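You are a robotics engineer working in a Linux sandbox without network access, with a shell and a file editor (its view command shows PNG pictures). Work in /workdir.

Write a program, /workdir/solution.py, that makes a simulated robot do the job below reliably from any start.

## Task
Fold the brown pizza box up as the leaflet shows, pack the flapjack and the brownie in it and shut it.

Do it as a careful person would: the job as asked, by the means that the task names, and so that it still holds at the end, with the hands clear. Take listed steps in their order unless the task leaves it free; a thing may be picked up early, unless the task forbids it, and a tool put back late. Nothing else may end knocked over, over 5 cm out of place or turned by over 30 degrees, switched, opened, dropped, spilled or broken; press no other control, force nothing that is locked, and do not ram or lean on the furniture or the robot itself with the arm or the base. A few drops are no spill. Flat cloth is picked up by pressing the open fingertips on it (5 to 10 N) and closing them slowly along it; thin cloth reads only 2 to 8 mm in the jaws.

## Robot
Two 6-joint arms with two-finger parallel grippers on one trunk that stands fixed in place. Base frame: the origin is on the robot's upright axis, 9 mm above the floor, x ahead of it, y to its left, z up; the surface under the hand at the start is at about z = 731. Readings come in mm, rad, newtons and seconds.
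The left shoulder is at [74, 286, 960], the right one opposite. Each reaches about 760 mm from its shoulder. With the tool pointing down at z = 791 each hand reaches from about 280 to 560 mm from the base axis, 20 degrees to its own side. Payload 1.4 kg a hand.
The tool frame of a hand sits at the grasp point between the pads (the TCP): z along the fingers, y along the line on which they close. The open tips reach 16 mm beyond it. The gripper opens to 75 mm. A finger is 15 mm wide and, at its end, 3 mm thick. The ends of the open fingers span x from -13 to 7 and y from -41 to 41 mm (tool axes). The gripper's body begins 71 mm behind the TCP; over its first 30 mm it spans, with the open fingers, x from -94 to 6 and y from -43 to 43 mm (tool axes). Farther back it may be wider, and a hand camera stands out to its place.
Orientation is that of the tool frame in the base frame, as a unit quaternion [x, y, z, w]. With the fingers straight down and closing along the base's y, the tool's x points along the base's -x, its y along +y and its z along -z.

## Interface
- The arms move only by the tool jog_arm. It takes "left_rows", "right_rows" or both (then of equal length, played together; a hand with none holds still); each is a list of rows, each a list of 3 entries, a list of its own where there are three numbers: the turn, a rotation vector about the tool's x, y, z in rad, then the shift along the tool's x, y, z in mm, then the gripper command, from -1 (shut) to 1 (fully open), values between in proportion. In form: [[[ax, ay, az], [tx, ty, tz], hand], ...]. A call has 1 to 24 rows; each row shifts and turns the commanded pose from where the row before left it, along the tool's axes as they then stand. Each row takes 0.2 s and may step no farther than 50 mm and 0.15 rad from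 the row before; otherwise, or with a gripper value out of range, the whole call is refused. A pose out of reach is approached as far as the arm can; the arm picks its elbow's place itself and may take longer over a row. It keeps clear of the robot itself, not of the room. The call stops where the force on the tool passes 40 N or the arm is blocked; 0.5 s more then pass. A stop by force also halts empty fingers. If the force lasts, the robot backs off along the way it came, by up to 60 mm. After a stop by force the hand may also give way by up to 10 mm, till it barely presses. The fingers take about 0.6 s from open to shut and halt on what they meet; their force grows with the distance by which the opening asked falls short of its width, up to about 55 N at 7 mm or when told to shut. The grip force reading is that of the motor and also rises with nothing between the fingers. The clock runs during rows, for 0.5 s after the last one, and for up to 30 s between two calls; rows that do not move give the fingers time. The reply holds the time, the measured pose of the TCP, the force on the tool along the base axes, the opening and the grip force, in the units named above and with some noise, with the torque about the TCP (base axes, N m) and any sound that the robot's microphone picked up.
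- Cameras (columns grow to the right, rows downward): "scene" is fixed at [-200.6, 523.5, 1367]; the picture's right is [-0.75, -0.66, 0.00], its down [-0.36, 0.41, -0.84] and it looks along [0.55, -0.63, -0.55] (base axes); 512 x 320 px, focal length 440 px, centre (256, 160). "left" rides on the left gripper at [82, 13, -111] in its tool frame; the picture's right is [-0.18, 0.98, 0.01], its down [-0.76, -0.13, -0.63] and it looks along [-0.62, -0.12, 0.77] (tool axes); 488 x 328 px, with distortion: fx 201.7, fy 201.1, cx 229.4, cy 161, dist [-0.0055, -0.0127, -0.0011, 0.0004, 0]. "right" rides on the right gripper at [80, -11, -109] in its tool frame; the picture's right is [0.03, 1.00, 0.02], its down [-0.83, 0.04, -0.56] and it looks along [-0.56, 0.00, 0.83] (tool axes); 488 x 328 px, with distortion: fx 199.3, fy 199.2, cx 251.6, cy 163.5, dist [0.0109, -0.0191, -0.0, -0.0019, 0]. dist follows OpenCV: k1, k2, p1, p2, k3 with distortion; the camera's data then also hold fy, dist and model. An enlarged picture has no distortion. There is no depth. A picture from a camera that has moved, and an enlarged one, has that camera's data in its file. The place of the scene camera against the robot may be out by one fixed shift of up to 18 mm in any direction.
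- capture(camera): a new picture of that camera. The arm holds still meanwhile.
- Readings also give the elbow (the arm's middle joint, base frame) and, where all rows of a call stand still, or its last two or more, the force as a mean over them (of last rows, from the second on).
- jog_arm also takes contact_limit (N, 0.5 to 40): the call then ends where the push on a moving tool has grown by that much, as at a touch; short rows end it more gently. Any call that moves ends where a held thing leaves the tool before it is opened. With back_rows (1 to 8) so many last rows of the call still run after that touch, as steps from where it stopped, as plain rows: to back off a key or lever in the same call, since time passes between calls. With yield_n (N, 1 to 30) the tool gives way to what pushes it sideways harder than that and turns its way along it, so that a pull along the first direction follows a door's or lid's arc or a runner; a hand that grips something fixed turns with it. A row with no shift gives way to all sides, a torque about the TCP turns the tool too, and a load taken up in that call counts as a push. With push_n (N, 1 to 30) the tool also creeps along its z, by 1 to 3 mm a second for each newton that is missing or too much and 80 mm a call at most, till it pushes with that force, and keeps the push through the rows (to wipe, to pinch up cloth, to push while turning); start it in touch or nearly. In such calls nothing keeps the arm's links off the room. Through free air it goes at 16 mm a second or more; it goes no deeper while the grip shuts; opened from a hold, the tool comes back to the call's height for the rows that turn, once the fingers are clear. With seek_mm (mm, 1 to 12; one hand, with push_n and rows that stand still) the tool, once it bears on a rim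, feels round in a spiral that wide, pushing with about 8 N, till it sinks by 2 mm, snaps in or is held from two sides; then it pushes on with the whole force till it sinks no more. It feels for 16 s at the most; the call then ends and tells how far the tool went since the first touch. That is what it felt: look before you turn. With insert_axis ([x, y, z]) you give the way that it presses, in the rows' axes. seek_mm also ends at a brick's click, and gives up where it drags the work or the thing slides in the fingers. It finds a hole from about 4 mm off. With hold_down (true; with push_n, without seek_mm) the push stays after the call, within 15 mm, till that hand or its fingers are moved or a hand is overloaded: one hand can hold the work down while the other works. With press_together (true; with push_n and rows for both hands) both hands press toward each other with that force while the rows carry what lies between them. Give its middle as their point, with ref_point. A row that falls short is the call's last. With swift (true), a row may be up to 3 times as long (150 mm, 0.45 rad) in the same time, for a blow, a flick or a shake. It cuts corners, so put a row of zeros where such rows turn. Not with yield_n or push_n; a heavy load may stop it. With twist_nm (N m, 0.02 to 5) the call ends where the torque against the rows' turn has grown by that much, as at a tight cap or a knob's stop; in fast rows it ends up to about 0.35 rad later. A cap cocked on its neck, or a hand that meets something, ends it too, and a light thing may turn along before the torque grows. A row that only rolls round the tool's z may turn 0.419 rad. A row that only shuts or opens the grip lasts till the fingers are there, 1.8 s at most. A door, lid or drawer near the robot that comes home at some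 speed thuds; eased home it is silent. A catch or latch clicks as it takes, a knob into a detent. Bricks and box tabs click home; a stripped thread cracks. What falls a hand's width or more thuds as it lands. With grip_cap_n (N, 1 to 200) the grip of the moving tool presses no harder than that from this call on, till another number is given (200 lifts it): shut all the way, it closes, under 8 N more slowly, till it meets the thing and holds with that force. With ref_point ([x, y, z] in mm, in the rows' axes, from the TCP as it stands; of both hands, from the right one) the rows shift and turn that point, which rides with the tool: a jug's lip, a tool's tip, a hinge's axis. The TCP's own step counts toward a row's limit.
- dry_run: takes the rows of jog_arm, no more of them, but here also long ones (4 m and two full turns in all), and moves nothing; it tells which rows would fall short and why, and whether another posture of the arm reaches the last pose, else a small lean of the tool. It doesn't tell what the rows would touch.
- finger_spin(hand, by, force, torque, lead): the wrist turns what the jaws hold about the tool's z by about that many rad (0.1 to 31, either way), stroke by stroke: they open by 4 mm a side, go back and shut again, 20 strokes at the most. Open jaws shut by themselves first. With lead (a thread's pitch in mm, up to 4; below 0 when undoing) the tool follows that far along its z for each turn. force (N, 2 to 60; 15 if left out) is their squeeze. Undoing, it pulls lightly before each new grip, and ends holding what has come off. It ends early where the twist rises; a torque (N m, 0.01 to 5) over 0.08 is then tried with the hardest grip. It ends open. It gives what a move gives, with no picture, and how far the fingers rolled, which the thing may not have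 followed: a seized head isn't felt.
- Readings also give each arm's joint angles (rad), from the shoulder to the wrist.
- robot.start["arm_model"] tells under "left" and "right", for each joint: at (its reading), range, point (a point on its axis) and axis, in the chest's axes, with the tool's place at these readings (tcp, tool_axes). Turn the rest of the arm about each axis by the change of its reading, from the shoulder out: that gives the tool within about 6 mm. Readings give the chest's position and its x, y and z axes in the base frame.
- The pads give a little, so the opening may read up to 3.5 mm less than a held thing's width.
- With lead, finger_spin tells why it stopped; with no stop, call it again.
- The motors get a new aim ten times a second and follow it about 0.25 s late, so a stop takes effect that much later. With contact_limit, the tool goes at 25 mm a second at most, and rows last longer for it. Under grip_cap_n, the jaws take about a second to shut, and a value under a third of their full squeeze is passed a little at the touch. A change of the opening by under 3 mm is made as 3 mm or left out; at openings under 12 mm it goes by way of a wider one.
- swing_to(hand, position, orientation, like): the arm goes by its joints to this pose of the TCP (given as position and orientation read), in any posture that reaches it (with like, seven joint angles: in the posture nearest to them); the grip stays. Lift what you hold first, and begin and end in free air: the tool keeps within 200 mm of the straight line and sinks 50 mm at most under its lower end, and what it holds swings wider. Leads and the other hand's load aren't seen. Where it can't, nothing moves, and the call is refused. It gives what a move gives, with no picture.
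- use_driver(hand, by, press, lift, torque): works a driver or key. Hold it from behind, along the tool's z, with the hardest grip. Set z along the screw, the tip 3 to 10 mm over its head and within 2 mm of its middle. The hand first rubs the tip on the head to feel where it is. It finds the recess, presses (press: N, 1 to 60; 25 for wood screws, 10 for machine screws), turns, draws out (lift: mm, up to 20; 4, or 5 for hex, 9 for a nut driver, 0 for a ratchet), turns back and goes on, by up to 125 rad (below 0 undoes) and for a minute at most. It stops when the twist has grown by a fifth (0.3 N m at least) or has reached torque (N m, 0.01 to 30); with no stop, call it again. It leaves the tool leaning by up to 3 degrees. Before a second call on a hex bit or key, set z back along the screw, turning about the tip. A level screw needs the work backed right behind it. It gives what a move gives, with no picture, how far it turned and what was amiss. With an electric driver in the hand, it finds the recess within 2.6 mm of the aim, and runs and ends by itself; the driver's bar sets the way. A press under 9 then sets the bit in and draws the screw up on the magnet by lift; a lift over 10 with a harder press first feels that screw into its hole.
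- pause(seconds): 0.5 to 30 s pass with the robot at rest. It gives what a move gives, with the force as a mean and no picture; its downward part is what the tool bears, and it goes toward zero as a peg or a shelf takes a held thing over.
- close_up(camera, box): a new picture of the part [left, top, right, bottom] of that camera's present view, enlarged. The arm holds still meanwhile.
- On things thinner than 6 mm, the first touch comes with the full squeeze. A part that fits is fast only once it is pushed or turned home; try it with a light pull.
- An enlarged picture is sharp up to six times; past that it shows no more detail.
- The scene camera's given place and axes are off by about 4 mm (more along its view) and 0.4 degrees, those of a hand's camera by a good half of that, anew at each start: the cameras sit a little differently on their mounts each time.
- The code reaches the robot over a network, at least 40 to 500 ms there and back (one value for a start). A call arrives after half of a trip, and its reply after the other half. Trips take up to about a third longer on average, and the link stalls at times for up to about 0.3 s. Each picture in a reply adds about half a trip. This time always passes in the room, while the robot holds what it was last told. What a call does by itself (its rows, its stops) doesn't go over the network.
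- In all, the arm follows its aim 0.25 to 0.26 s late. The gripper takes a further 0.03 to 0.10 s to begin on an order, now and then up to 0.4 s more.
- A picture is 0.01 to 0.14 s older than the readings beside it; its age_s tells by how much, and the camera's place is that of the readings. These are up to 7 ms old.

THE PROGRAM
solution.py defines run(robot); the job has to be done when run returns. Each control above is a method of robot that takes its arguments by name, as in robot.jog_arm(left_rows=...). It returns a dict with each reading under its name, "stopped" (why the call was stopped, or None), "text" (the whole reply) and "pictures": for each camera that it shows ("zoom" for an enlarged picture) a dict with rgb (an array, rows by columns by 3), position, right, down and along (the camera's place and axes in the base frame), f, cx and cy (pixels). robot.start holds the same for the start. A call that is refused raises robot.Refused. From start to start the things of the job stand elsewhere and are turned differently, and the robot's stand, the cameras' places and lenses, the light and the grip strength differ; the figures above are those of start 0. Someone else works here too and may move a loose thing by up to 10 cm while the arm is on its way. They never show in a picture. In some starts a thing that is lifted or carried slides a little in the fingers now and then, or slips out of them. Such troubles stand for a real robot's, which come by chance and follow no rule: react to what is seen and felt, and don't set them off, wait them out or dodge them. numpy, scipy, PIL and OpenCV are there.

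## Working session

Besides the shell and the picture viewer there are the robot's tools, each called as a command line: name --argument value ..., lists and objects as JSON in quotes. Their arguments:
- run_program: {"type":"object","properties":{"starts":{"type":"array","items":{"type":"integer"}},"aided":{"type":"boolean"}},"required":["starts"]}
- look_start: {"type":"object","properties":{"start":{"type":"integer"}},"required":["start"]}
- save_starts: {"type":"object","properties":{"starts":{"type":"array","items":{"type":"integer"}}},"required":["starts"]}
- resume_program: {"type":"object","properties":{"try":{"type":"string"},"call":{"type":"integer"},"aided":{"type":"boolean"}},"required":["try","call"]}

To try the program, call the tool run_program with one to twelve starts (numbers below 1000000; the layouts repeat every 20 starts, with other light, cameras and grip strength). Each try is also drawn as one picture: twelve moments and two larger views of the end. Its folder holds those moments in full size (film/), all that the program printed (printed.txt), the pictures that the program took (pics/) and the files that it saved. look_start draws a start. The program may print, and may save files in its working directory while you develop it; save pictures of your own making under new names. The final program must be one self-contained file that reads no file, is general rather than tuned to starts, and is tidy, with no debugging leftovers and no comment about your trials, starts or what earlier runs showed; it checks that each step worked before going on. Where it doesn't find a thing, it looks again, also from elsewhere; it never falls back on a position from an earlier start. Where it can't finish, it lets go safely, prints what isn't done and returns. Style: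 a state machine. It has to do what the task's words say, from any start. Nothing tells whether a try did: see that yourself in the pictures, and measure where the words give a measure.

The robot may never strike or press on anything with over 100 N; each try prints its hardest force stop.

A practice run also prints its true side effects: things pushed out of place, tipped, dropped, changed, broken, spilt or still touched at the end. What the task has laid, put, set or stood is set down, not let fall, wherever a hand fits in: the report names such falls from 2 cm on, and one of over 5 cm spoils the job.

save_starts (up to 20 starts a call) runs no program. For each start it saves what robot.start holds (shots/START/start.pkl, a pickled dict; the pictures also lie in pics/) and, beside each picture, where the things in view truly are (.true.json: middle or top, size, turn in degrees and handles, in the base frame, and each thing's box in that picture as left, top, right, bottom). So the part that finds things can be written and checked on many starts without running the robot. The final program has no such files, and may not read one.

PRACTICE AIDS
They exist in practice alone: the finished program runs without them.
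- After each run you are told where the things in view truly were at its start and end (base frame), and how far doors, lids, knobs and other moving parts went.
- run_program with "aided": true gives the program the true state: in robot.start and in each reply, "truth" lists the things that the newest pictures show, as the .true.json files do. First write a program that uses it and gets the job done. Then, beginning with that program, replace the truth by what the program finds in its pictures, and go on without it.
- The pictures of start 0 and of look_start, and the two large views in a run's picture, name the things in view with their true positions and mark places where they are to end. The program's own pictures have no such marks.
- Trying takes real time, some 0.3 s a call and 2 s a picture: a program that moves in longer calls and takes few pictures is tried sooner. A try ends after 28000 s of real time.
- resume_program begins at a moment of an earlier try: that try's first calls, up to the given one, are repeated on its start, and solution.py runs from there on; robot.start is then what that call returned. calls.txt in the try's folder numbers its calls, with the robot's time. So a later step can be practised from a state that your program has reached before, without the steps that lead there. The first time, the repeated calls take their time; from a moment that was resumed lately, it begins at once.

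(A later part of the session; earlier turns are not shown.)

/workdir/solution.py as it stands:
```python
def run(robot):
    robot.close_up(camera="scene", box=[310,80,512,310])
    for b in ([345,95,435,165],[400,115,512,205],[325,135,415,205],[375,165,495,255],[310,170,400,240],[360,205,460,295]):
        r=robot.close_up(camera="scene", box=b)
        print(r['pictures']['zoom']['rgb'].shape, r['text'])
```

View /workdir/my/leaf.png

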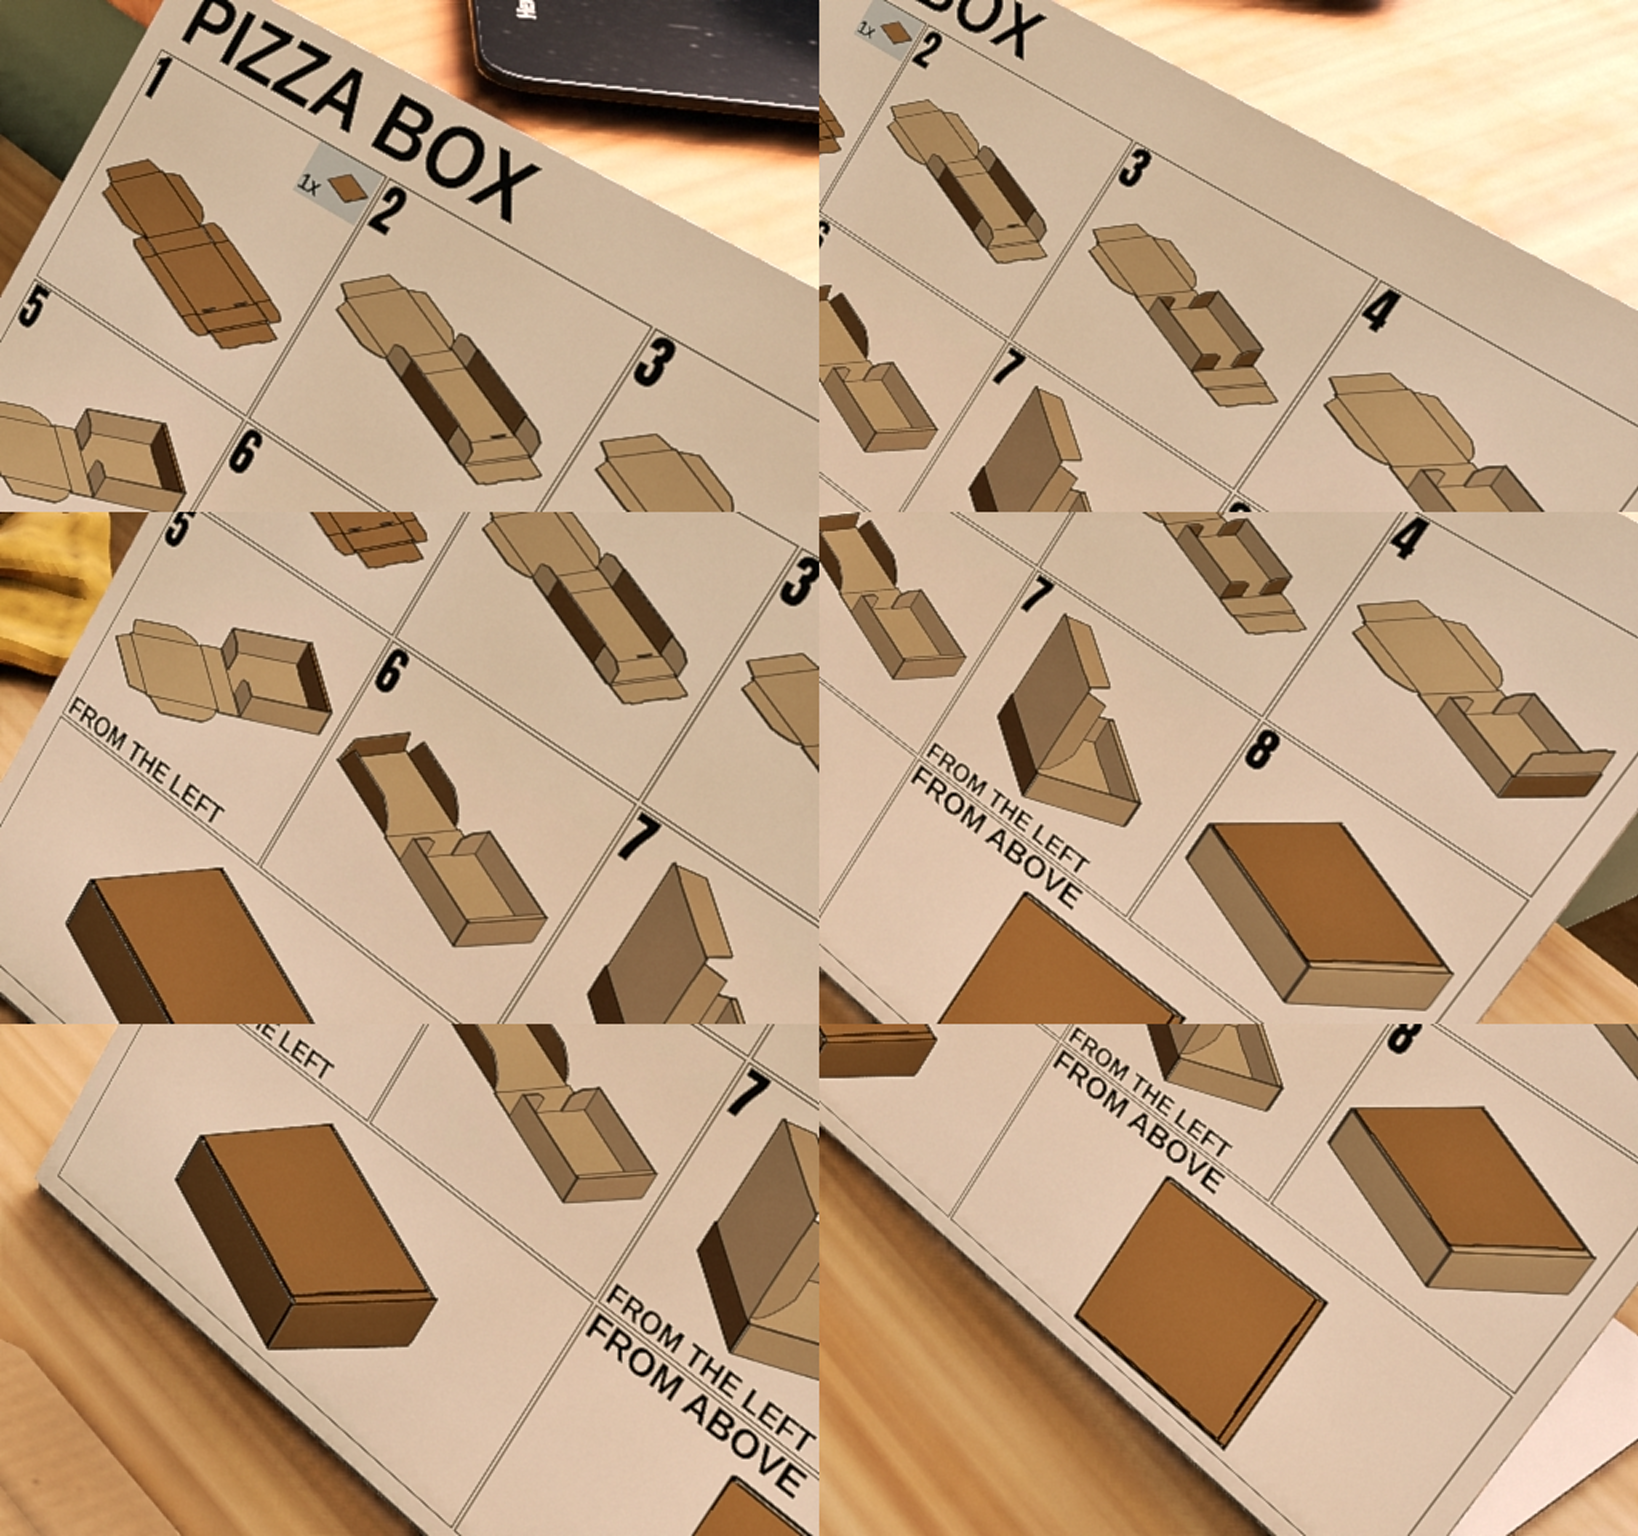

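```bash
cd /workdir; python3 - <<'E'
import json,pickle,numpy as np
names=set()
rel={}
for i in range(20):
    t={}
    for c in ['scene','right','left']:
        for x in json.load(open(f'/workdir/shots/{i}/pics/000_{c}.true.json'))['things']: t[x['name']]=x
    b=t['brown pizza box']
    d=pickle.load(open(f'shots/{i}/start.pkl','rb'))
    s=d['pictures']['scene']
    f=lambda v:' '.join(str(int(a)) for a in v)
    print(i,f(b['centre']),'/',f(b['size']),'/',int(b['yaw']%360-180),'|',*[f(t[n]['centre'][:2]+t[n]['size']+[t[n]['yaw']])+' |' for n in ['flapjack','brownie'] if n in t], 'cam',f(s['position']),int(s['f']), s.get('dist'), d['pictures']['right'].get('model'),d['pictures']['left'].get('model'))
    names|=set(t)
    a=np.radians(b['yaw']-180); R=np.array([[np.cos(a),np.sin(a)],[-np.sin(a),np.cos(a)]])
    for n,x in t.items():
        if 'pivot' in x:
            rel.setdefault(n,[]).append(np.r_[R@(np.array(x['centre'][:2])-b['centre'][:2]),R@(np.array(x['pivot'][:2])-b['centre'][:2]),R@(np.array(x.get('handles',[b['centre']])[0][:2])-b['centre'][:2]),x['pivot'][2]-b['foot_top_z'][0],x['centre'][2]-b['foot_top_z'][0], b['foot_top_z'][1]-b['foot_top_z'][0]])
print(names)
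for n,v in rel.items(): print(n,len(v),np.mean(v,0).round(1),np.std(v,0).round(1)[:4])
E
```

```text
0 324 -229 733 / 173 183 3 / -14 | 310 154 125 52 20 110 | 377 212 125 52 20 -80 | cam -200 523 1367 439 None radial radial
1 350 -151 739 / 173 183 3 / 23 | 328 160 125 52 20 92 | 411 185 125 52 20 -68 | cam 44 -69 1779 362 None radial radial
2 313 -177 744 / 173 183 3 / 5 | 279 183 125 52 20 91 | 364 166 125 52 20 86 | cam -340 -833 1890 439 None radial radial
3 306 -192 751 / 173 183 3 / -11 | 302 97 125 52 20 99 | 388 106 125 52 20 -59 | cam -60 -899 1409 420 None radial radial
4 326 -105 747 / 173 183 3 / 8 | 279 164 125 52 20 104 | 369 189 125 52 20 129 | cam 19 -521 2093 439 None radial radial
5 394 -174 748 / 173 183 3 / 11 | 276 184 125 52 20 91 | 376 166 125 52 20 90 | cam -147 -270 2218 439 None radial radial
6 342 -195 739 / 173 183 3 / -3 | 415 131 125 52 20 -98 | 321 99 125 52 20 96 | cam -2 -962 1434 392 None radial radial
7 353 -199 741 / 173 183 3 / -26 | 320 155 125 52 20 88 | 398 92 125 52 20 -120 | cam -274 -1084 1763 439 None radial radial
8 353 -189 732 / 173 183 3 / -26 | 433 126 125 52 20 -116 | 348 159 125 52 20 -142 | cam 14 -838 1539 397 None radial radial
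9 367 -165 742 / 173 183 3 / -7 | 423 169 125 52 20 75 | 338 215 125 52 20 -106 | cam -132 -1050 1797 439 None radial radial
10 321 -159 742 / 173 183 3 / -7 | 280 139 125 52 20 86 | 376 116 125 52 20 -88 | cam -88 -109 2120 439 None radial radial
11 322 -188 748 / 173 183 3 / 1 | 405 179 125 52 20 -80 | 319 189 125 52 20 -95 | cam -98 -373 2234 439 None radial radial
12 305 -173 737 / 173 183 3 / 16 | 314 243 125 52 20 129 | 237 198 125 52 20 112 | cam 122 -481 1814 374 None radial radial
13 447 -147 751 / 173 183 3 / -2 | 472 216 125 52 20 -104 | 554 197 125 52 20 69 | cam 269 -972 1438 376 None radial radial
14 366 -238 748 / 173 183 3 / -12 | 440 160 125 52 20 121 | 362 132 125 52 20 105 | cam -97 -1502 1974 439 None radial radial
15 356 -138 732 / 173 183 3 / -25 | 303 223 125 52 20 81 | 392 197 125 52 20 62 | cam 60 -950 1366 374 None radial radial
16 284 -178 733 / 173 183 3 / -13 | 414 131 125 52 20 -102 | 321 139 125 52 20 -93 | cam -101 -331 2120 439 None radial radial
17 380 -137 739 / 173 183 3 / -18 | 319 177 125 52 20 92 | 400 180 125 52 20 -80 | cam 5 -432 2145 439 None radial radial
18 278 -179 736 / 173 183 3 / -17 | 317 106 125 52 20 102 | 402 126 125 52 20 -57 | cam 55 309 2182 434 None radial radial
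19 298 -139 747 / 173 183 3 / -39 | 379 190 125 52 20 98 | 294 164 125 52 20 -88 | cam 61 101 1795 293 None radial radial
{'brown pizza box inner wall', 'brown pizza box', 'brown pizza box left front ear', 'brown pizza box inside', 'brown pizza box wall top', 'brown pizza box left side', 'brown pizza box right lid wing', 'brown pizza box right front ear', 'brownie', 'brown pizza box right back ear', 'yellow t-shirt', 'brown pizza box left lid wing', 'brown pizza box lid', 'brown pizza box right side', 'brown pizza box back wall', 'flapjack', 'brown pizza box front wall', 'tray bake board', 'brown pizza box left back ear'}
brown pizza box right front ear 20 [-110.6  117.4 -111.2   88.3 -106.4  140.2    1.6    1.6    3. ] [0.8 0.5 0.6 0.6]
brown pizza box inner wall 20 [-1.000e-01  1.702e+02 -1.000e-01  1.465e+02 -0.000e+00  1.856e+02
  1.600e+00  1.600e+00  3.000e+00] [0.9 0.4 0.7 0.3]
brown pizza box wall top 20 [ 1.000e-01  1.432e+02 -2.000e-01  1.395e+02  0.000e+00  0.000e+00
  1.600e+00  1.600e+00  3.000e+00] [0.7 0.4 0.8 0.3]
brown pizza box front wall 20 [ -0.2 115.8   0.   91.5   0.    0.    1.6   1.6   3. ] [0.7 0.4 0.7 0.4]
brown pizza box right side 20 [-1.108e+02 -1.000e-01 -8.670e+01 -1.000e-01  0.000e+00  0.000e+00
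  1.600e+00  1.600e+00  3.000e+00] [0.4 0.6 0.4 0.6]
brown pizza box back wall 20 [-1.000e-01 -1.159e+02 -1.000e-01 -9.160e+01  0.000e+00  0.000e+00
  1.600e+00  1.600e+00  3.000e+00] [0.6 0.3 0.6 0.4]
brown pizza box right back ear 17 [-110.7 -115.  -111.4  -88.3 -106.5 -135.7    1.5    1.6    3.1] [0.6 0.5 0.5 0.6]
brown pizza box left side 20 [ 1.105e+02 -1.000e-01  8.630e+01 -0.000e+00  0.000e+00  0.000e+00
  1.600e+00  1.600e+00  3.000e+00] [0.4 0.5 0.5 0.6]
brown pizza box left front ear 17 [110.6 117.4 111.3  88.2 100.7 140.3   1.6   1.7   3.1] [0.8 0.6 0.6 0.5]
brown pizza box left back ear 20 [ 110.3 -115.2  111.1  -88.3  100.7 -135.7    1.6    1.6    3. ] [0.7 0.5 0.7 0.7]
brown pizza box lid 16 [  -0.5 -226.1   -0.3 -139.7    0.     0.     1.5    1.5    3.1] [0.9 0.4 0.8 0.5]
brown pizza box right lid wing 10 [-101.  -229.4  -82.3 -226.2 -114.3 -240.4    1.4    1.4    3.1] [0.9 0.6 0.8 0.5]
brown pizza box left lid wing 4 [ 101.2 -229.1   82.6 -226.3  114.4 -240.3    1.5    1.5    3. ] [0.7 0.3 0.9 0.3]
```

save_starts --starts '[20,21,22,23,24,25,26,27,28,29,1030,1031,1032,1033,1034,50035,50036,50037,950038,950039]'

```text
shots/20: start.pkl, pics/000_scene.true.json, pics/000_right.true.json, pics/000_left.true.json
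shots/21: start.pkl, pics/000_scene.true.json, pics/000_right.true.json, pics/000_left.true.json
shots/22: start.pkl, pics/000_scene.true.json, pics/000_right.true.json, pics/000_left.true.json
shots/23: start.pkl, pics/000_scene.true.json, pics/000_right.true.json, pics/000_left.true.json
shots/24: start.pkl, pics/000_scene.true.json, pics/000_right.true.json, pics/000_left.true.json
shots/25: start.pkl, pics/000_scene.true.json, pics/000_right.true.json, pics/000_left.true.json
shots/26: start.pkl, pics/000_scene.true.json, pics/000_right.true.json, pics/000_left.true.json
shots/27: start.pkl, pics/000_scene.true.json, pics/000_right.true.json, pics/000_left.true.json
shots/28: start.pkl, pics/000_scene.true.json, pics/000_right.true.json, pics/000_left.true.json
shots/29: start.pkl, pics/000_scene.true.json, pics/000_right.true.json, pics/000_left.true.json
shots/1030: start.pkl, pics/000_scene.true.json, pics/000_right.true.json, pics/000_left.true.json
shots/1031: start.pkl, pics/000_scene.true.json, pics/000_right.true.json, pics/000_left.true.json
shots/1032: start.pkl, pics/000_scene.true.json, pics/000_right.true.json, pics/000_left.true.json
shots/1033: start.pkl, pics/000_scene.true.json, pics/000_right.true.json, pics/000_left.true.json
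shots/1034: start.pkl, pics/000_scene.true.json, pics/000_right.true.json, pics/000_left.true.json
shots/50035: start.pkl, pics/000_scene.true.json, pics/000_right.true.json, pics/000_left.true.json
shots/50036: start.pkl, pics/000_scene.true.json, pics/000_right.true.json, pics/000_left.true.json
shots/50037: start.pkl, pics/000_scene.true.json, pics/000_right.true.json, pics/000_left.true.json
shots/950038: start.pkl, pics/000_scene.true.json, pics/000_right.true.json, pics/000_left.true.json
shots/950039: start.pkl, pics/000_scene.true.json, pics/000_right.true.json, pics/000_left.true.json
```

```bash
cd /workdir; python3 - <<'E'
import json,pickle,numpy as np,os
for i in sorted(int(x) for x in os.listdir('shots'))[20:]:
    t={}
    for c in ['scene','right','left']:
        for x in json.load(open(f'/workdir/shots/{i}/pics/000_{c}.true.json'))['things']: t[x['name']]=x
    b=t['brown pizza box']
    d=pickle.load(open(f'shots/{i}/start.pkl','rb'))
    s=d['pictures']['scene']
    f=lambda v:' '.join(str(int(a)) for a in v)
    print(i,f(b['centre']),'/',f(b['size']),'/',int(b['yaw']%360-180),'|',*[f(t[n]['centre'][:2]+t[n]['size']+[t[n]['yaw']])+' |' for n in ['flapjack','brownie','yellow t-shirt'] if n in t], 'cam',f(s['position']),int(s['f']), d['pictures']['right']['f'],d['pictures']['right']['dist'][:2])
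E
```

```text
Traceback (most recent call last):
  File "<stdin>", line 10, in <module>
KeyError: 'size'
```

```bash
cd /workdir; python3 - <<'E'
import json,pickle,numpy as np,os
for i in sorted(int(x) for x in os.listdir('shots'))[20:]:
    t={}
    for c in ['scene','right','left']:
        for x in json.load(open(f'/workdir/shots/{i}/pics/000_{c}.true.json'))['things']: t[x['name']]=x
    b=t['brown pizza box']
    d=pickle.load(open(f'shots/{i}/start.pkl','rb'))
    s=d['pictures']['scene']
    f=lambda v:' '.join(str(int(a)) for a in v)
    print(i,f(b['centre']),'/',f(b['size']),'/',int(b['yaw']%360-180),'|',*[f(t[n]['centre'][:2]+t[n]['size']+[t[n]['yaw']])+' |' for n in ['flapjack'] if n in t], 'cam',f(s['position']),int(s['f']), d['pictures']['right']['f'],d['pictures']['right']['dist'][:2], t.get('yellow t-shirt',{}).get('centre'))
E
```

```text
20 324 -229 733 / 173 183 3 / -14 | 310 154 125 52 20 110 | cam -375 -1055 2222 439 153.9 [-0.0038  0.0002] [589.0, -100.0, 763.0]
21 350 -151 739 / 173 183 3 / 23 | 328 160 125 52 20 92 | cam 124 -202 1889 364 190.7 [ 0.0204 -0.0183] None
22 313 -177 744 / 173 183 3 / 5 | 279 183 125 52 20 91 | cam -274 -1279 2112 439 196.9 [ 0.0138 -0.018 ] [597.0, -61.0, 774.0]
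23 306 -191 751 / 173 183 3 / -11 | 302 97 125 52 20 99 | cam 179 268 1866 334 146.6 [-0.0438  0.0138] None
24 326 -105 747 / 173 183 3 / 8 | 279 164 125 52 20 104 | cam 180 -866 1482 427 143.4 [ 0.0047 -0.0026] None
25 394 -174 748 / 173 183 3 / 11 | 276 184 125 52 20 91 | cam 105 -260 1850 394 164.4 [-0.037   0.0108] None
26 342 -195 739 / 173 183 3 / -3 | 415 131 125 52 20 -98 | cam 125 -798 1689 439 147.3 [-0.0329  0.018 ] None
27 353 -199 741 / 173 183 3 / -26 | 320 155 125 52 20 88 | cam -242 -174 2115 439 160.1 [0.0207 0.0061] None
28 353 -189 732 / 173 183 3 / -26 | 433 126 125 52 20 -116 | cam -298 -949 1784 439 169.5 [0.0149 0.023 ] None
29 367 -165 742 / 173 183 3 / -7 | 423 169 125 52 20 75 | cam 136 -972 1406 374 143.1 [-0.0191  0.0167] None
1030 321 -159 742 / 173 183 3 / -7 | 280 139 125 52 20 86 | cam -21 -767 1556 424 180.9 [-0.038   0.0018] None
1031 322 -188 748 / 173 183 3 / 1 | 405 179 125 52 20 -80 | cam -63 -949 1426 399 160.4 [0.0136 0.0076] None
1032 305 -173 737 / 173 183 3 / 16 | 314 243 125 52 20 129 | cam 274 -897 1538 439 206.1 [-0.0017 -0.016 ] None
1033 447 -147 751 / 173 183 3 / -2 | 472 216 125 52 20 -104 | cam -52 132 2207 439 152.9 [-0.0096  0.0069] None
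1034 366 -238 748 / 173 183 3 / -12 | 440 160 125 52 20 121 | cam -155 -864 1452 374 147.8 [ 0.0256 -0.0079] None
50035 356 -138 732 / 173 183 3 / -25 | 303 223 125 52 20 81 | cam -101 -438 2114 439 161.9 [-0.0126  0.0013] None
50036 284 -178 733 / 173 183 3 / -13 | 414 131 125 52 20 -102 | cam 7 -397 2146 439 158.0 [-0.0265  0.0172] None
50037 380 -137 739 / 173 183 3 / -18 | 319 177 125 52 20 92 | cam 80 -848 1552 422 148.6 [ 0.001  -0.0036] None
950038 278 -179 736 / 173 183 3 / -17 | 317 106 125 52 20 102 | cam -19 124 2073 406 150.6 [ 0.026  -0.0077] None
950039 298 -139 747 / 173 183 3 / -39 | 379 190 125 52 20 98 | cam 96 -449 1794 377 192.7 [-0.0289 -0.0037] None
```

```bash
cd /workdir; mkdir -p dev; cat > dev/lib0.py <<'E'
import numpy as np, cv2, pickle
from scipy.spatial.transform import Rotation as Rot
np.set_printoptions(precision=1, suppress=True, linewidth=200)
def pose(r,h): return np.array(r[h+'_position']), Rot.from_quat(r[h+'_orientation']).as_matrix()
def rows_between(p0,R0,p1,R1,g,step=40.,turn=.14):
    w=Rot.from_matrix(R0.T@R1).as_rotvec()
    n=max(1,int(np.ceil(max(np.linalg.norm(p1-p0)/step,np.linalg.norm(w)/turn))))
    rows=[];R=R0
    for i in range(n):
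        rows.append([(w/n).tolist(),(R.T@(p1-p0)/n).tolist(),g]); R=R@Rot.from_rotvec(w/n).as_matrix()
    return rows
DOWN=np.diag([-1.,1,-1])
def Rz(d): return Rot.from_euler('z',d,degrees=True).as_matrix()
def Rx(d): return Rot.from_euler('x',d,degrees=True).as_matrix()
def Ry(d): return Rot.from_euler('y',d,degrees=True).as_matrix()
E
cat > dev/e1.py <<'E'
def run(robot):
    r=robot.start
    def show(t,r,h='right'):
        p,R=pose(r,h); print(t,r['time_s'],p,np.degrees(Rot.from_matrix(R@DOWN.T).as_rotvec()),r[h+'_wrist_force'],r[h+'_gripper_width'],r['stopped'],list(r.get('pictures',{})))
    show('start',r)
    Z=[[0,0,0],[0,0,0],1]
    for i in range(3):
        r=robot.jog_arm(right_rows=[Z,Z]); show('zero',r)
    print(r['text']); print(r.keys())
    for d in ([0,0,40],[0,0,40],[0,0,-40],[0,0,-40],[-40,0,0],[40,0,0],[0,40,0],[0,-40,0])+([0,0,2],)*6+([0,0,-2],)*6+([-2,0,0],)*6+([0,2,0],)*6:
        r=robot.jog_arm(right_rows=[[[0,0,0],d,1]]); show(d,r)
    p,R=pose(r,'right'); pl,Rl=pose(r,'left')
    r=robot.swing_to(hand='right',position=[100,-600,1050],orientation=Rot.from_matrix(Rz(-80)@DOWN).as_quat().tolist()); show('swing',r)
    r=robot.swing_to(hand='left',position=[280,350,1050],orientation=Rot.from_matrix(DOWN).as_quat().tolist()); show('swing',r,'left')
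    r=robot.capture(camera='scene'); s=r['pictures']['scene']; print(r.keys())
    b=[t for t in (r['truth']['things'] if isinstance(r['truth'],dict) else r['truth']) if t['name']=='brown pizza box'][0]
    out=[]
    for v in (130,0,-140,-280):
      for u in (-75,75):
        P=np.array(b['centre'])+Rz(b['yaw']-180)@[u,v,0]-s['position']
        x=s['cx']+s['f']*(P@s['right'])/(P@s['along']); y=s['cy']+s['f']*(P@s['down'])/(P@s['along'])
        q=robot.close_up(camera='scene',box=[int(x-40),int(y-25),int(x+40),int(y+25)]); out.append(q); print(q['text'][:100])
    pickle.dump((r,out),open('z.pkl','wb'))
E
cat dev/lib0.py dev/e1.py > solution.py
```

```text
(no output)
```

run_program --starts '[12]' --aided true

```text
start 12: the program crashed; ended at 28 s after 36 calls; force stops 0; side effects: none; picture: runs/004_start12/film.png
truly, at the start (base frame, mm): brown pizza box middle [305.0, -173.0, 737.0], turned -164.0 degrees; flapjack middle [314.0, 243.0, 756.0], turned 129.0 degrees; brown pizza box inside top [305.0, -174.0, 738.0], turned -164.0 degrees; brownie middle [237.0, 198.0, 756.0], turned 112.0 degrees; brown pizza box front wall middle [272.0, -62.0, 737.0], turned to -0.0 degrees (shut 90.0, open 0.0); brown pizza box wall top middle [265.0, -35.0, 737.0], turned to -0.0 degrees (shut 90.0, open 0.0); brown pizza box left side middle [411.0, -142.0, 737.0], turned to 0.0 degrees (shut 90.0, open 0.0); brown pizza box left front ear middle [378.0, -29.0, 737.0], turned to -0.0 degrees (shut 90.0, open 0.0); brown pizza box inner wall middle [257.0, -9.0, 737.0], turned to 0.0 degrees (shut 90.0, open 0.0); tray bake board middle [274.0, 238.0, 741.0], turned -54.0 degrees; brown pizza box right side middle [199.0, -204.0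, 737.0], turned to 0.0 degrees (shut 90.0, open 0.0); brown pizza box right front ear middle [166.0, -91.0, 737.0], turned to -0.0 degrees (shut 90.0, open 0.0); brown pizza box back wall middle [337.0, -284.0, 737.0], turned to -0.0 degrees (shut 90.0, open 0.0); brown pizza box left back ear middle [443.0, -253.0, 737.0], turned to 0.0 degrees (shut 90.0, open 0.0); brown pizza box right back ear middle [231.0, -314.0, 737.0], turned to 0.0 degrees (shut 90.0, open 0.0); yellow t-shirt middle [599.0, -9.0, 767.0], its own corners (two of the hem, then the upper outer ends) [[521.0, -20.0, 737.0], [592.0, -6.0, 737.0], [656.0, -103.0, 737.0], [538.0, 63.0, 737.0]], the middle of its top edge [684.0, -25.0, 740.0], 21% lying open
truly, at the end (base frame, mm): brown pizza box middle [305.0, -173.0, 737.0], turned -164.0 degrees; flapjack middle [314.0, 243.0, 756.0], turned 129.0 degrees; brown pizza box inside top [305.0, -174.0, 738.0], turned -164.0 degrees; brownie middle [237.0, 198.0, 756.0], turned 112.0 degrees; brown pizza box front wall middle [272.0, -62.0, 737.0], turned to -0.0 degrees (shut 90.0, open 0.0); brown pizza box left front ear middle [378.0, -29.0, 737.0], turned to -0.0 degrees (shut 90.0, open 0.0); brown pizza box wall top middle [265.0, -35.0, 737.0], turned to -0.0 degrees (shut 90.0, open 0.0); brown pizza box left side middle [411.0, -142.0, 737.0], turned to 0.0 degrees (shut 90.0, open 0.0); brown pizza box inner wall middle [257.0, -9.0, 737.0], turned to 0.0 degrees (shut 90.0, open 0.0); tray bake board middle [274.0, 238.0, 741.0], turned -54.0 degrees; brown pizza box right front ear middle [166.0, -91.0, 737.0], turned to -0.0 degrees (shut 90.0, open 0.0); brown pizza box right side middle [199.0, -204.0, 737.0], turned to 0.0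 degrees (shut 90.0, open 0.0); brown pizza box back wall middle [337.0, -284.0, 737.0], turned to -0.0 degrees (shut 90.0, open 0.0); brown pizza box left back ear middle [443.0, -253.0, 737.0], turned to 0.0 degrees (shut 90.0, open 0.0); brown pizza box right back ear middle [231.0, -314.0, 737.0], turned to 0.0 degrees (shut 90.0, open 0.0); yellow t-shirt middle [599.0, -9.0, 767.0], its own corners (two of the hem, then the upper outer ends) [[521.0, -20.0, 737.0], [592.0, -6.0, 737.0], [656.0, -103.0, 737.0], [538.0, 63.0, 737.0]], the middle of its top edge [684.0, -25.0, 740.0], 21% lying open
truly, parts that move: brown pizza box front wall turns from 90 (shut) to 0 (open) degrees: -0 at the start, -0 to -0 on the way, -0 at the end; brown pizza box wall top turns from 90 (shut) to 0 (open) degrees: -0 at the start, -0 to -0 on the way, -0 at the end; brown pizza box left side turns from 90 (shut) to 0 (open) degrees: 0 at the start, 0 to 0 on the way, 0 at the end; brown pizza box left front ear turns from 90 (shut) to 0 (open) degrees: -0 at the start, -0 to -0 on the way, -0 at the end; brown pizza box inner wall turns from 90 (shut) to 0 (open) degrees: 0 at the start, 0 to 0 on the way, 0 at the end; brown pizza box right side turns from 90 (shut) to 0 (open) degrees: 0 at the start, 0 to 0 on the way, 0 at the end; brown pizza box right front ear turns from 90 (shut) to 0 (open) degrees: -0 at the start, -0 to -0 on the way, -0 at the end; brown pizza box back wall turns from 90 (shut) to 0 (open) degrees: -0 at the start, -0 to -0 on the way, -0 at the end
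74.9 None []
[0, 0, 2] 12.2 [ 312.3 -113.6  963.7] [-1.   1.1  0.5] [5.8, 5.0, 2.3] 74.9 None []
[0, 0, 2] 13.0 [ 312.1 -113.3  961.9] [-1.   1.   0.5] [6.7, 4.1, 2.7] 74.9 None []
[0, 0, 2] 13.8 [ 312.4 -113.8  960.1] [-1.   1.   0.5] [6.5, 5.5, 2.6] 74.9 None []
[0, 0, -2] 14.6 [ 312.6 -113.7  960.1] [-0.9  1.   0.5] [5.9, 4.9, 0.0] 74.9 None []
[0, 0, -2] 15.4 [ 312.5 -113.7  960.2] [-1.   1.   0.5] [2.8, 2.8, -0.3] 74.9 None []
[0, 0, -2] 16.1 [ 312.2 -113.8  960.3] [-1.   1.1  0.5] [1.5, 1.2, -2.3] 74.9 None []
[0, 0, -2] 16.9 [ 311.8 -114.   960.3] [-1.1  1.1  0.5] [1.1, 0.5, -3.7] 74.9 None []
[0, 0, -2] 17.7 [ 310.2 -115.   960.9] [-1.3  1.5  0.5] [-0.6, 1.2, -3.4] 74.9 None []
[0, 0, -2] 18.5 [ 310.9 -114.6  963.6] [-1.3  1.4  0.5] [-1.2, -0.4, -4.9] 74.9 None []
[-2, 0, 0] 19.3 [ 311.6 -114.4  964.5] [-1.1  1.3  0.5] [-2.5, -0.2, -3.7] 74.9 None []
[-2, 0, 0] 20.1 [ 313.5 -113.4  966.2] [-0.8  0.9  0.7] [-2.4, -0.6, -4.1] 74.9 None []
[-2, 0, 0] 20.8 [ 316.  -113.7  968.3] [-0.6  0.5  0.7] [-4.6, -0.3, -3.4] 74.9 None []
[-2, 0, 0] 21.6 [ 316.8 -114.   969.3] [-0.6  0.3  0.7] [-3.4, -0.7, -3.9] 74.9 None []
[-2, 0, 0] 22.4 [ 319.5 -113.9  971.1] [-0.3  0.   0.7] [-6.0, -3.2, -3.5] 74.9 None []
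[-2, 0, 0] 23.1 [ 321.6 -113.9  973.7] [-0.1 -0.3  0.7] [-7.1, -3.2, -3.4] 74.9 None []
[0, 2, 0] 23.9 [ 322.1 -113.3  974.8] [ 0.  -0.5  0.7] [-6.2, -4.0, -4.6] 74.9 None []
[0, 2, 0] 24.7 [ 322.7 -112.   975.8] [ 0.1 -0.7  0.8] [-7.3, -4.6, -4.1] 74.9 None []
[0, 2, 0] 25.5 [ 322.8 -111.2  975.5] [ 0.  -0.6  0.9] [-7.4, -5.3, -4.0] 74.9 None []
[0, 2, 0] 26.3 [ 323.6 -110.   975.8] [ 0.1 -0.6  1. ] [-7.0, -5.7, -2.8] 74.9 None []
[0, 2, 0] 27.1 [ 324.  -108.7  976.2] [ 0.1 -0.7  1.1] [-7.1, -5.7, -3.9] 74.9 None []
[0, 2, 0] 27.9 [ 323.9 -106.2  976.2] [ 0.1 -0.7  1.5] [-6.7, -5.2, -3.7] 74.9 None []
Traceback (most recent call last):
  File "solution.py", line 28, in run
    r=robot.swing_to(hand='right',position=[100,-600,1050],orientation=Rot.from_matrix(Rz(-80)@DOWN).as_quat().tolist()); show('swing',r)
Refused: it found no way there; nothing moved
```

```bash
cd /workdir; head -42 runs/004_start12/printed.txt | cut -c1-260
```

```text
start 0.0 [ 312.4 -114.9  975. ] [-0.2 -0.1  1. ] [-0.5, -0.4, 0.1] 74.9 None ['scene', 'right', 'left']
zero 1.0 [ 312.3 -114.9  975. ] [-0.2 -0.2  1.1] [0.0, 0.5, -0.6] 74.9 None []
zero 1.9 [ 312.3 -114.9  975. ] [-0.2 -0.2  1.1] [0.7, 0.5, 0.0] 74.9 None []
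zero 2.9 [ 312.3 -114.9  975. ] [-0.2 -0.2  1.1] [0.1, 0.4, -0.6] 74.9 None []
time_s: 2.9
left_position: [300.1, 147.2, 992.0]
left_orientation: [0.004, 1.0, 0.001, 0.0]
left_wrist_force: [-0.7, -0.7, 0.8]
left_mean force: [0.0, -0.25, 0.05]
left_torque: [-0.03, 0.03, 0.0]
left_gripper_width: 74.9
left_gripper_force: 0.1
left_joint angles: [0.496, 0.194, 0.0, 1.564, 1.384, 1.573, 0.487]
left_elbow: [122.0, 266.1, 1218.9]
right_position: [312.3, -114.9, 975.0]
right_orientation: [-0.01, 1.0, -0.002, 0.002]
right_wrist_force: [0.1, 0.4, -0.6]
right_mean force: [-0.2, 0.36, 0.11]
right_torque: [-0.01, -0.01, 0.02]
right_gripper_width: 74.9
right_gripper_force: 0.1
right_joint angles: [0.564, 0.298, 0.0, 1.501, 1.342, 1.576, 0.543]
right_elbow: [142.1, -248.0, 1211.9]
right joints allow a turn about the tool's z of: [1.571, -2.793]
chest position: [-0.2, 0.0, 960.0]
chest axes: [[1.0, 0.0, 0.0], [0.0, 1.0, 0.0], [0.0, 0.0, 1.0]]
dict_keys(['stopped', 'text', 'time_s', 'left_position', 'left_orientation', 'left_wrist_force', 'left_mean force', 'left_torque', 'left_gripper_width', 'left_gripper_force', 'left_joint angles', 'left_elbow', 'right_position', 'right_orientation', 'right_wris
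[0, 0, 40] 3.7 [ 307.7 -117.7  944.9] [-0.7  0.7  1.1] [-0.4, -0.5, 2.1] 74.9 None []
[0, 0, 40] 4.4 [ 309.4 -116.1  905.6] [-0.7  0.7  1.1] [0.6, 0.1, 1.6] 74.9 None []
[0, 0, -40] 5.2 [ 316.1 -112.1  924.8] [-0.3 -0.1  1. ] [1.0, 0.3, -1.8] 74.9 None []
[0, 0, -40] 6.0 [ 317.6 -110.6  965.1] [ 0.  -0.5  1.1] [0.0, -0.1, -1.7] 74.9 None []
[-40, 0, 0] 6.8 [ 352.7 -110.6  977.6] [ 0.7 -1.6  0. ] [-5.1, -3.4, -3.3] 74.9 None []
[40, 0, 0] 7.5 [ 312.9 -117.8  973.3] [-1.   1.3  2.1] [5.7, 3.1, 2.3] 74.9 None []
[0, 40, 0] 8.3 [309.4 -77.3 977.4] [ 0.2 -0.6  2.7] [-5.5, -4.1, -2.9] 74.9 None []
[0, -40, 0] 9.1 [ 312.7 -110.6  971.5] [-1.1  1.  -0.3] [5.9, 3.4, 2.0] 74.9 None []
[0, 0, 2] 9.9 [ 311.9 -113.   970.8] [-1.   1.1  0.3] [6.4, 5.6, 3.0] 74.9 None []
[0, 0, 2] 10.7 [ 312.5 -113.5  968.2] [-1.   1.1  0.5] [6.2, 4.5, 2.4] 74.9 None []
[0, 0, 2] 11.4 [ 312.  -113.4  966.4] [-1.   1.1  0.5] [7.0, 4.3, 3.1] 74.9 None []
[0, 0, 2] 12.2 [ 312.3 -113.6  963.7] [-1.   1.1  0.5] [5.8, 5.0, 2.3] 74.9 None []
[0, 0, 2] 13.0 [ 312.1 -113.3  961.9] [-1.   1.   0.5] [6.7, 4.1, 2.7] 74.9 None []
[0, 0, 2] 13.8 [ 312.4 -113.8  960.1] [-1.   1.   0.5] [6.5, 5.5, 2.6] 74.9 None []
[0, 0, -2] 14.6 [ 312.6 -113.7  960.1] [-0.9  1.   0.5] [5.9, 4.9, 0.0] 74.9 None []
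```

```bash
cd /workdir; cat >> dev/lib0.py <<'E'
class Log:
    def __init__(s,robot): s.r=robot; s.start=robot.start; s.Refused=robot.Refused; s.log=[('start',{},robot.start)]
    def __getattr__(s,n):
        def f(**k):
            r=getattr(s.r,n)(**k); s.log.append((n,k,r)); return r
        return f
class A0:
    def __init__(s,robot,h): s.r=robot;s.h=h;s.p,s.R=pose(robot.start,h);s.g=1
    def go(s,p,R=None,g=None,step=30.):
        p=np.array(p,float);R=s.R if R is None else R; s.g=s.g if g is None else g
        rows=rows_between(s.p,s.R,p,R,s.g,step)+[[[0,0,0],[0,0,0],s.g]]*3
        for i in range(0,len(rows),24): r=s.r.jog_arm(**{s.h+'_rows':rows[i:i+24]})
        s.p,s.R=p,R; q,Q=pose(r,s.h)
        print(s.h,p,q-p,np.degrees(Rot.from_matrix(Q@R.T).as_rotvec()),r[s.h+'_wrist_force'],r['stopped'])
        return r
def proj(s,P):
    P=np.array(P)-s['position']
    return s['cx']+s['f']*(P@s['right'])/(P@s['along']), s['cy']+s['f']*(P@s['down'])/(P@s['along'])
def things(r): return {t['name'].replace('brown pizza box ',''):t for t in (r['truth']['things'] if isinstance(r['truth'],dict) else r['truth'])}
def zoom(robot,P,w=42):
    x,y=proj(robot.start['pictures']['scene'],P)
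    return robot.close_up(camera='scene',box=[int(x-w),int(y-w*.625),int(x+w),int(y+w*.625)])
def run(robot):
    robot=Log(robot)
    try: main(robot)
    finally: pickle.dump(robot.log,open('log.pkl','wb'))
E
cat > dev/e1.py <<'E'
def main(robot):
    L,Rr=A0(robot,'left'),A0(robot,'right')
    b=things(robot.start)['brown pizza box']
    if robot.start['pictures']['scene']['position'][2]>1600:
        L.go([280,350,1020]); Rr.go([280,-60,1020],Rz(60)@DOWN);Rr.go([250,60,1020],Rz(70)@DOWN)
        robot.capture(camera='scene')
        for v in (150,60,-30,-120,-210,-300):
          for u in (-70,70):
            zoom(robot,np.array(b['centre'])+Rz(b['yaw']-180)@[u,v,0])
    else:
        s=robot.start['pictures']['scene']
        P=np.array([420,-300,900.]); d=P-s['position']; d/=np.linalg.norm(d)
        z=np.array([1.,0,0]); z-=d*(z@d); z/=np.linalg.norm(z)
        L.go([280,350,1020])
        y=d; x=np.cross(y,z)
        Rr.go([380,-300,950],Ry(-60)@DOWN)
        R=np.c_[x,y,z]
        for roll in (0,90):
          for g in (1,-1):
            Q=R@Rz(roll); Rr.go(P+z*60,Q,g)
            zoom(robot,P+Q@[-10,0,-30],100); zoom(robot,P+Q@[-20,0,35],50)
E
cat dev/lib0.py dev/e1.py > solution.py
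```

```text
(no output)
```

run_program --starts '[12,13]' --aided true

```text
start 12: the program ran to its end; ended at 7 s after 16 calls; force stops 0; side effects: none; picture: runs/005_start12/film.png
truly, at the start (base frame, mm): brown pizza box middle [305.0, -173.0, 737.0], turned -164.0 degrees; flapjack middle [314.0, 243.0, 756.0], turned 129.0 degrees; brown pizza box inside top [305.0, -174.0, 738.0], turned -164.0 degrees; brownie middle [237.0, 198.0, 756.0], turned 112.0 degrees; brown pizza box front wall middle [272.0, -62.0, 737.0], turned to -0.0 degrees (shut 90.0, open 0.0); brown pizza box wall top middle [265.0, -35.0, 737.0], turned to -0.0 degrees (shut 90.0, open 0.0); brown pizza box left side middle [411.0, -142.0, 737.0], turned to 0.0 degrees (shut 90.0, open 0.0); brown pizza box left front ear middle [378.0, -29.0, 737.0], turned to -0.0 degrees (shut 90.0, open 0.0); brown pizza box inner wall middle [257.0, -9.0, 737.0], turned to 0.0 degrees (shut 90.0, open 0.0); tray bake board middle [274.0, 238.0, 741.0], turned -54.0 degrees; brown pizza box right side middle [199.0, -204.0, 737.0], turned to 0.0 degrees (shut 90.0, open 0.0); brown pizza box right front ear middle [166.0, -91.0, 737.0], turned to -0.0 degrees (shut 90.0, open 0.0); brown pizza box back wall middle [337.0, -284.0, 737.0], turned to -0.0 degrees (shut 90.0, open 0.0); brown pizza box left back ear middle [443.0, -253.0, 737.0], turned to 0.0 degrees (shut 90.0, open 0.0); brown pizza box right back ear middle [231.0, -314.0, 737.0], turned to 0.0 degrees (shut 90.0, open 0.0); yellow t-shirt middle [599.0, -9.0, 767.0], its own corners (two of the hem, then the upper outer ends) [[521.0, -20.0, 737.0], [592.0, -6.0, 737.0], [656.0, -103.0, 737.0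], [538.0, 63.0, 737.0]], the middle of its top edge [684.0, -25.0, 740.0], 21% lying open
truly, at the end (base frame, mm): brown pizza box middle [305.0, -173.0, 737.0], turned -164.0 degrees; flapjack middle [314.0, 243.0, 756.0], turned 129.0 degrees; brown pizza box inside top [305.0, -174.0, 738.0], turned -164.0 degrees; brownie middle [237.0, 198.0, 756.0], turned 112.0 degrees; brown pizza box front wall middle [272.0, -62.0, 737.0], turned to -0.0 degrees (shut 90.0, open 0.0); brown pizza box wall top middle [265.0, -35.0, 737.0], turned to -0.0 degrees (shut 90.0, open 0.0); brown pizza box inner wall middle [257.0, -9.0, 737.0], turned to 0.0 degrees (shut 90.0, open 0.0); tray bake board middle [274.0, 238.0, 741.0], turned -54.0 degrees; brown pizza box left front ear middle [378.0, -29.0, 737.0], turned to -0.0 degrees (shut 90.0, open 0.0); brown pizza box right front ear middle [166.0, -91.0, 737.0], turned to -0.0 degrees (shut 90.0, open 0.0); brown pizza box left side middle [411.0, -142.0, 737.0], turned to 0.0 degrees (shut 90.0, open 0.0); brown pizza box right side middle [199.0, -204.0, 737.0], turned to 0.0 degrees (shut 90.0, open 0.0); brown pizza box back wall middle [337.0, -284.0, 737.0], turned to -0.0 degrees (shut 90.0, open 0.0); brown pizza box left back ear middle [443.0, -253.0, 737.0], turned to 0.0 degrees (shut 90.0, open 0.0); brown pizza box right back ear middle [231.0, -314.0, 737.0], turned to 0.0 degrees (shut 90.0, open 0.0); yellow t-shirt middle [599.0, -9.0, 767.0], its own corners (two of the hem, then the upper outer ends) [[521.0, -20.0, 737.0], [592.0, -6.0, 737.0], [656.0, -103.0, 737.0], [538.0, 63.0, 737.0]], the middle of its top edge [684.0, -25.0, 740.0], 21% lying open
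truly, parts that move: brown pizza box front wall turns from 90 (shut) to 0 (open) degrees: -0 at the start, -0 to -0 on the way, -0 at the end; brown pizza box wall top turns from 90 (shut) to 0 (open) degrees: -0 at the start, -0 to -0 on the way, -0 at the end; brown pizza box left side turns from 90 (shut) to 0 (open) degrees: 0 at the start, 0 to 0 on the way, 0 at the end; brown pizza box left front ear turns from 90 (shut) to 0 (open) degrees: -0 at the start, -0 to -0 on the way, -0 at the end; brown pizza box inner wall turns from 90 (shut) to 0 (open) degrees: 0 at the start, 0 to 0 on the way, 0 at the end; brown pizza box right side turns from 90 (shut) to 0 (open) degrees: 0 at the start, 0 to 0 on the way, 0 at the end; brown pizza box right front ear turns from 90 (shut) to 0 (open) degrees: -0 at the start, -0 to -0 on the way, -0 at the end; brown pizza box back wall turns from 90 (shut) to 0 (open) degrees: -0 at the start, -0 to -0 on the way, -0 at the end
left [ 280.  350. 1020.] [-0.9  1.1 -7. ] [0.5 1.3 0.2] [-0.6, -1.6, -3.2] None
right [ 280.  -60. 1020.] [ 0.4 -4.3 -3.9] [ 0.8 -0.7 -5.4] [-2.9, -4.7, -4.6] None
right [ 250.   60. 1020.] [  28.2 -114.1   -5.5] [  0.9  -0.6 -13.3] [-5.1, -6.8, -5.5] None

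start 13: the program ran to its end; ended at 18 s after 14 calls; force stops 0; side effects: none; picture: runs/005_start13/film.png
truly, at the start (base frame, mm): brown pizza box middle [447.0, -147.0, 751.0], turned 178.0 degrees; flapjack middle [472.0, 216.0, 770.0], turned -104.0 degrees; brown pizza box inside top [447.0, -149.0, 753.0], turned 178.0 degrees; brownie middle [554.0, 197.0, 770.0], turned 69.0 degrees; brown pizza box right side middle [336.0, -144.0, 751.0], turned to 0.0 degrees (shut 90.0, open 0.0); brown pizza box right front ear middle [339.0, -26.0, 751.0], turned to -0.0 degrees (shut 90.0, open 0.0); brown pizza box front wall middle [450.0, -31.0, 751.0], turned to -0.0 degrees (shut 90.0, open 0.0); brown pizza box wall top middle [451.0, -4.0, 751.0], turned to -0.0 degrees (shut 90.0, open 0.0); brown pizza box inner wall middle [451.0, 23.0, 751.0], turned to 0.0 degrees (shut 90.0, open 0.0); brown pizza box right back ear middle [333.0, -259.0, 751.0], turned to 0.0 degrees (shut 90.0, open 0.0); brown pizza box back wall middle [443.0, -263.0, 751.0], turned to -0.0 degrees (shut 90.0, open 0.0); brown pizza box left side middle [557.0, -150.0, 751.0], turned to 0.0 degrees (shut 90.0, open 0.0); brown pizza box left front ear middle [560.0, -33.0, 751.0], turned to -0.0 degrees (shut 90.0, open 0.0); brown pizza box right lid wing middle [340.0, -374.0, 751.0], turned to 0.0 degrees (shut 90.0, open 0.0); brown pizza box left back ear middle [554.0, -265.0, 751.0], turned to 0.0 degrees (shut 90.0, open 0.0); brown pizza box lid middle [440.0, -373.0, 751.0], turned to 0.0 degrees (shut 90.0, open 0.0)
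truly, at the end (base frame, mm): brown pizza box middle [447.0, -147.0, 751.0], turned 178.0 degrees; flapjack middle [472.0, 216.0, 770.0], turned -104.0 degrees; brown pizza box inside top [447.0, -149.0, 753.0], turned 178.0 degrees; brownie middle [554.0, 197.0, 770.0], turned 69.0 degrees; brown pizza box back wall middle [443.0, -263.0, 751.0], turned to -0.0 degrees (shut 90.0, open 0.0); brown pizza box lid middle [440.0, -373.0, 751.0], turned to 0.0 degrees (shut 90.0, open 0.0); brown pizza box left back ear middle [554.0, -265.0, 751.0], turned to 0.0 degrees (shut 90.0, open 0.0); brown pizza box left lid wing middle [541.0, -379.0, 751.0], turned to 0.0 degrees (shut 90.0, open 0.0); brown pizza box right back ear middle [333.0, -259.0, 751.0], turned to 0.0 degrees (shut 90.0, open 0.0); brown pizza box right lid wing middle [340.0, -374.0, 751.0], turned to 0.0 degrees (shut 90.0, open 0.0); brown pizza box lid flap middle [437.0, -479.0, 751.0], turned to 0.0 degrees (shut 90.0, open 0.0); brown pizza box left side middle [557.0, -150.0, 751.0], turned to 0.0 degrees (shut 90.0, open 0.0); brown pizza box right side middle [336.0, -144.0, 751.0], turned to 0.0 degrees (shut 90.0, open 0.0); brown pizza box front wall middle [450.0, -31.0, 751.0], turned to -0.0 degrees (shut 90.0, open 0.0); brown pizza box left front ear middle [560.0, -33.0, 751.0], turned to -0.0 degrees (shut 90.0, open 0.0); brown pizza box wall top middle [451.0, -4.0, 751.0], turned to -0.0 degrees (shut 90.0, open 0.0)
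truly, parts that move: brown pizza box right side turns from 90 (shut) to 0 (open) degrees: 0 at the start, 0 to 0 on the way, 0 at the end; brown pizza box right front ear turns from 90 (shut) to 0 (open) degrees: -0 at the start, -0 to -0 on the way, -0 at the end; brown pizza box front wall turns from 90 (shut) to 0 (open) degrees: -0 at the start, -0 to -0 on the way, -0 at the end; brown pizza box wall top turns from 90 (shut) to 0 (open) degrees: -0 at the start, -0 to -0 on the way, -0 at the end; brown pizza box inner wall turns from 90 (shut) to 0 (open) degrees: 0 at the start, 0 to 0 on the way, 0 at the end; brown pizza box right back ear turns from 90 (shut) to 0 (open) degrees: 0 at the start, 0 to 0 on the way, 0 at the end; brown pizza box back wall turns from 90 (shut) to 0 (open) degrees: -0 at the start, -0 to -0 on the way, -0 at the end; brown pizza box left side turns from 90 (shut) to 0 (open) degrees: 0 at the start, 0 to 0 on the way, 0 at the end
left [ 280.  350. 1020.] [-0.9  1.  -8.8] [-0.4  1.5 -0.7] [0.7, 0.7, -3.9] None
right [ 380. -300.  950.] [-0.1  0.6  1.5] [ 0.1  1.  -0.7] [4.4, 1.1, 2.3] None
right [ 479.1 -308.1  906.5] [-27.3   0.6  -4.1] [ 9.7 10.7 -0.1] [-3.4, -2.7, 2.6] None
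right [ 479.1 -308.1  906.5] [-25.5   0.4   4.7] [ 9.1  8.6 -0.3] [-2.6, -2.4, 2.3] None
right [ 479.1 -308.1  906.5] [-19.   -0.    7.9] [-19.1  12.3  -1.5] [3.4, 2.6, -3.8] None
right [ 479.1 -308.1  906.5] [-18.9   1.9   8.3] [-18.   12.2  -1.3] [3.7, 0.1, -1.3] None
```

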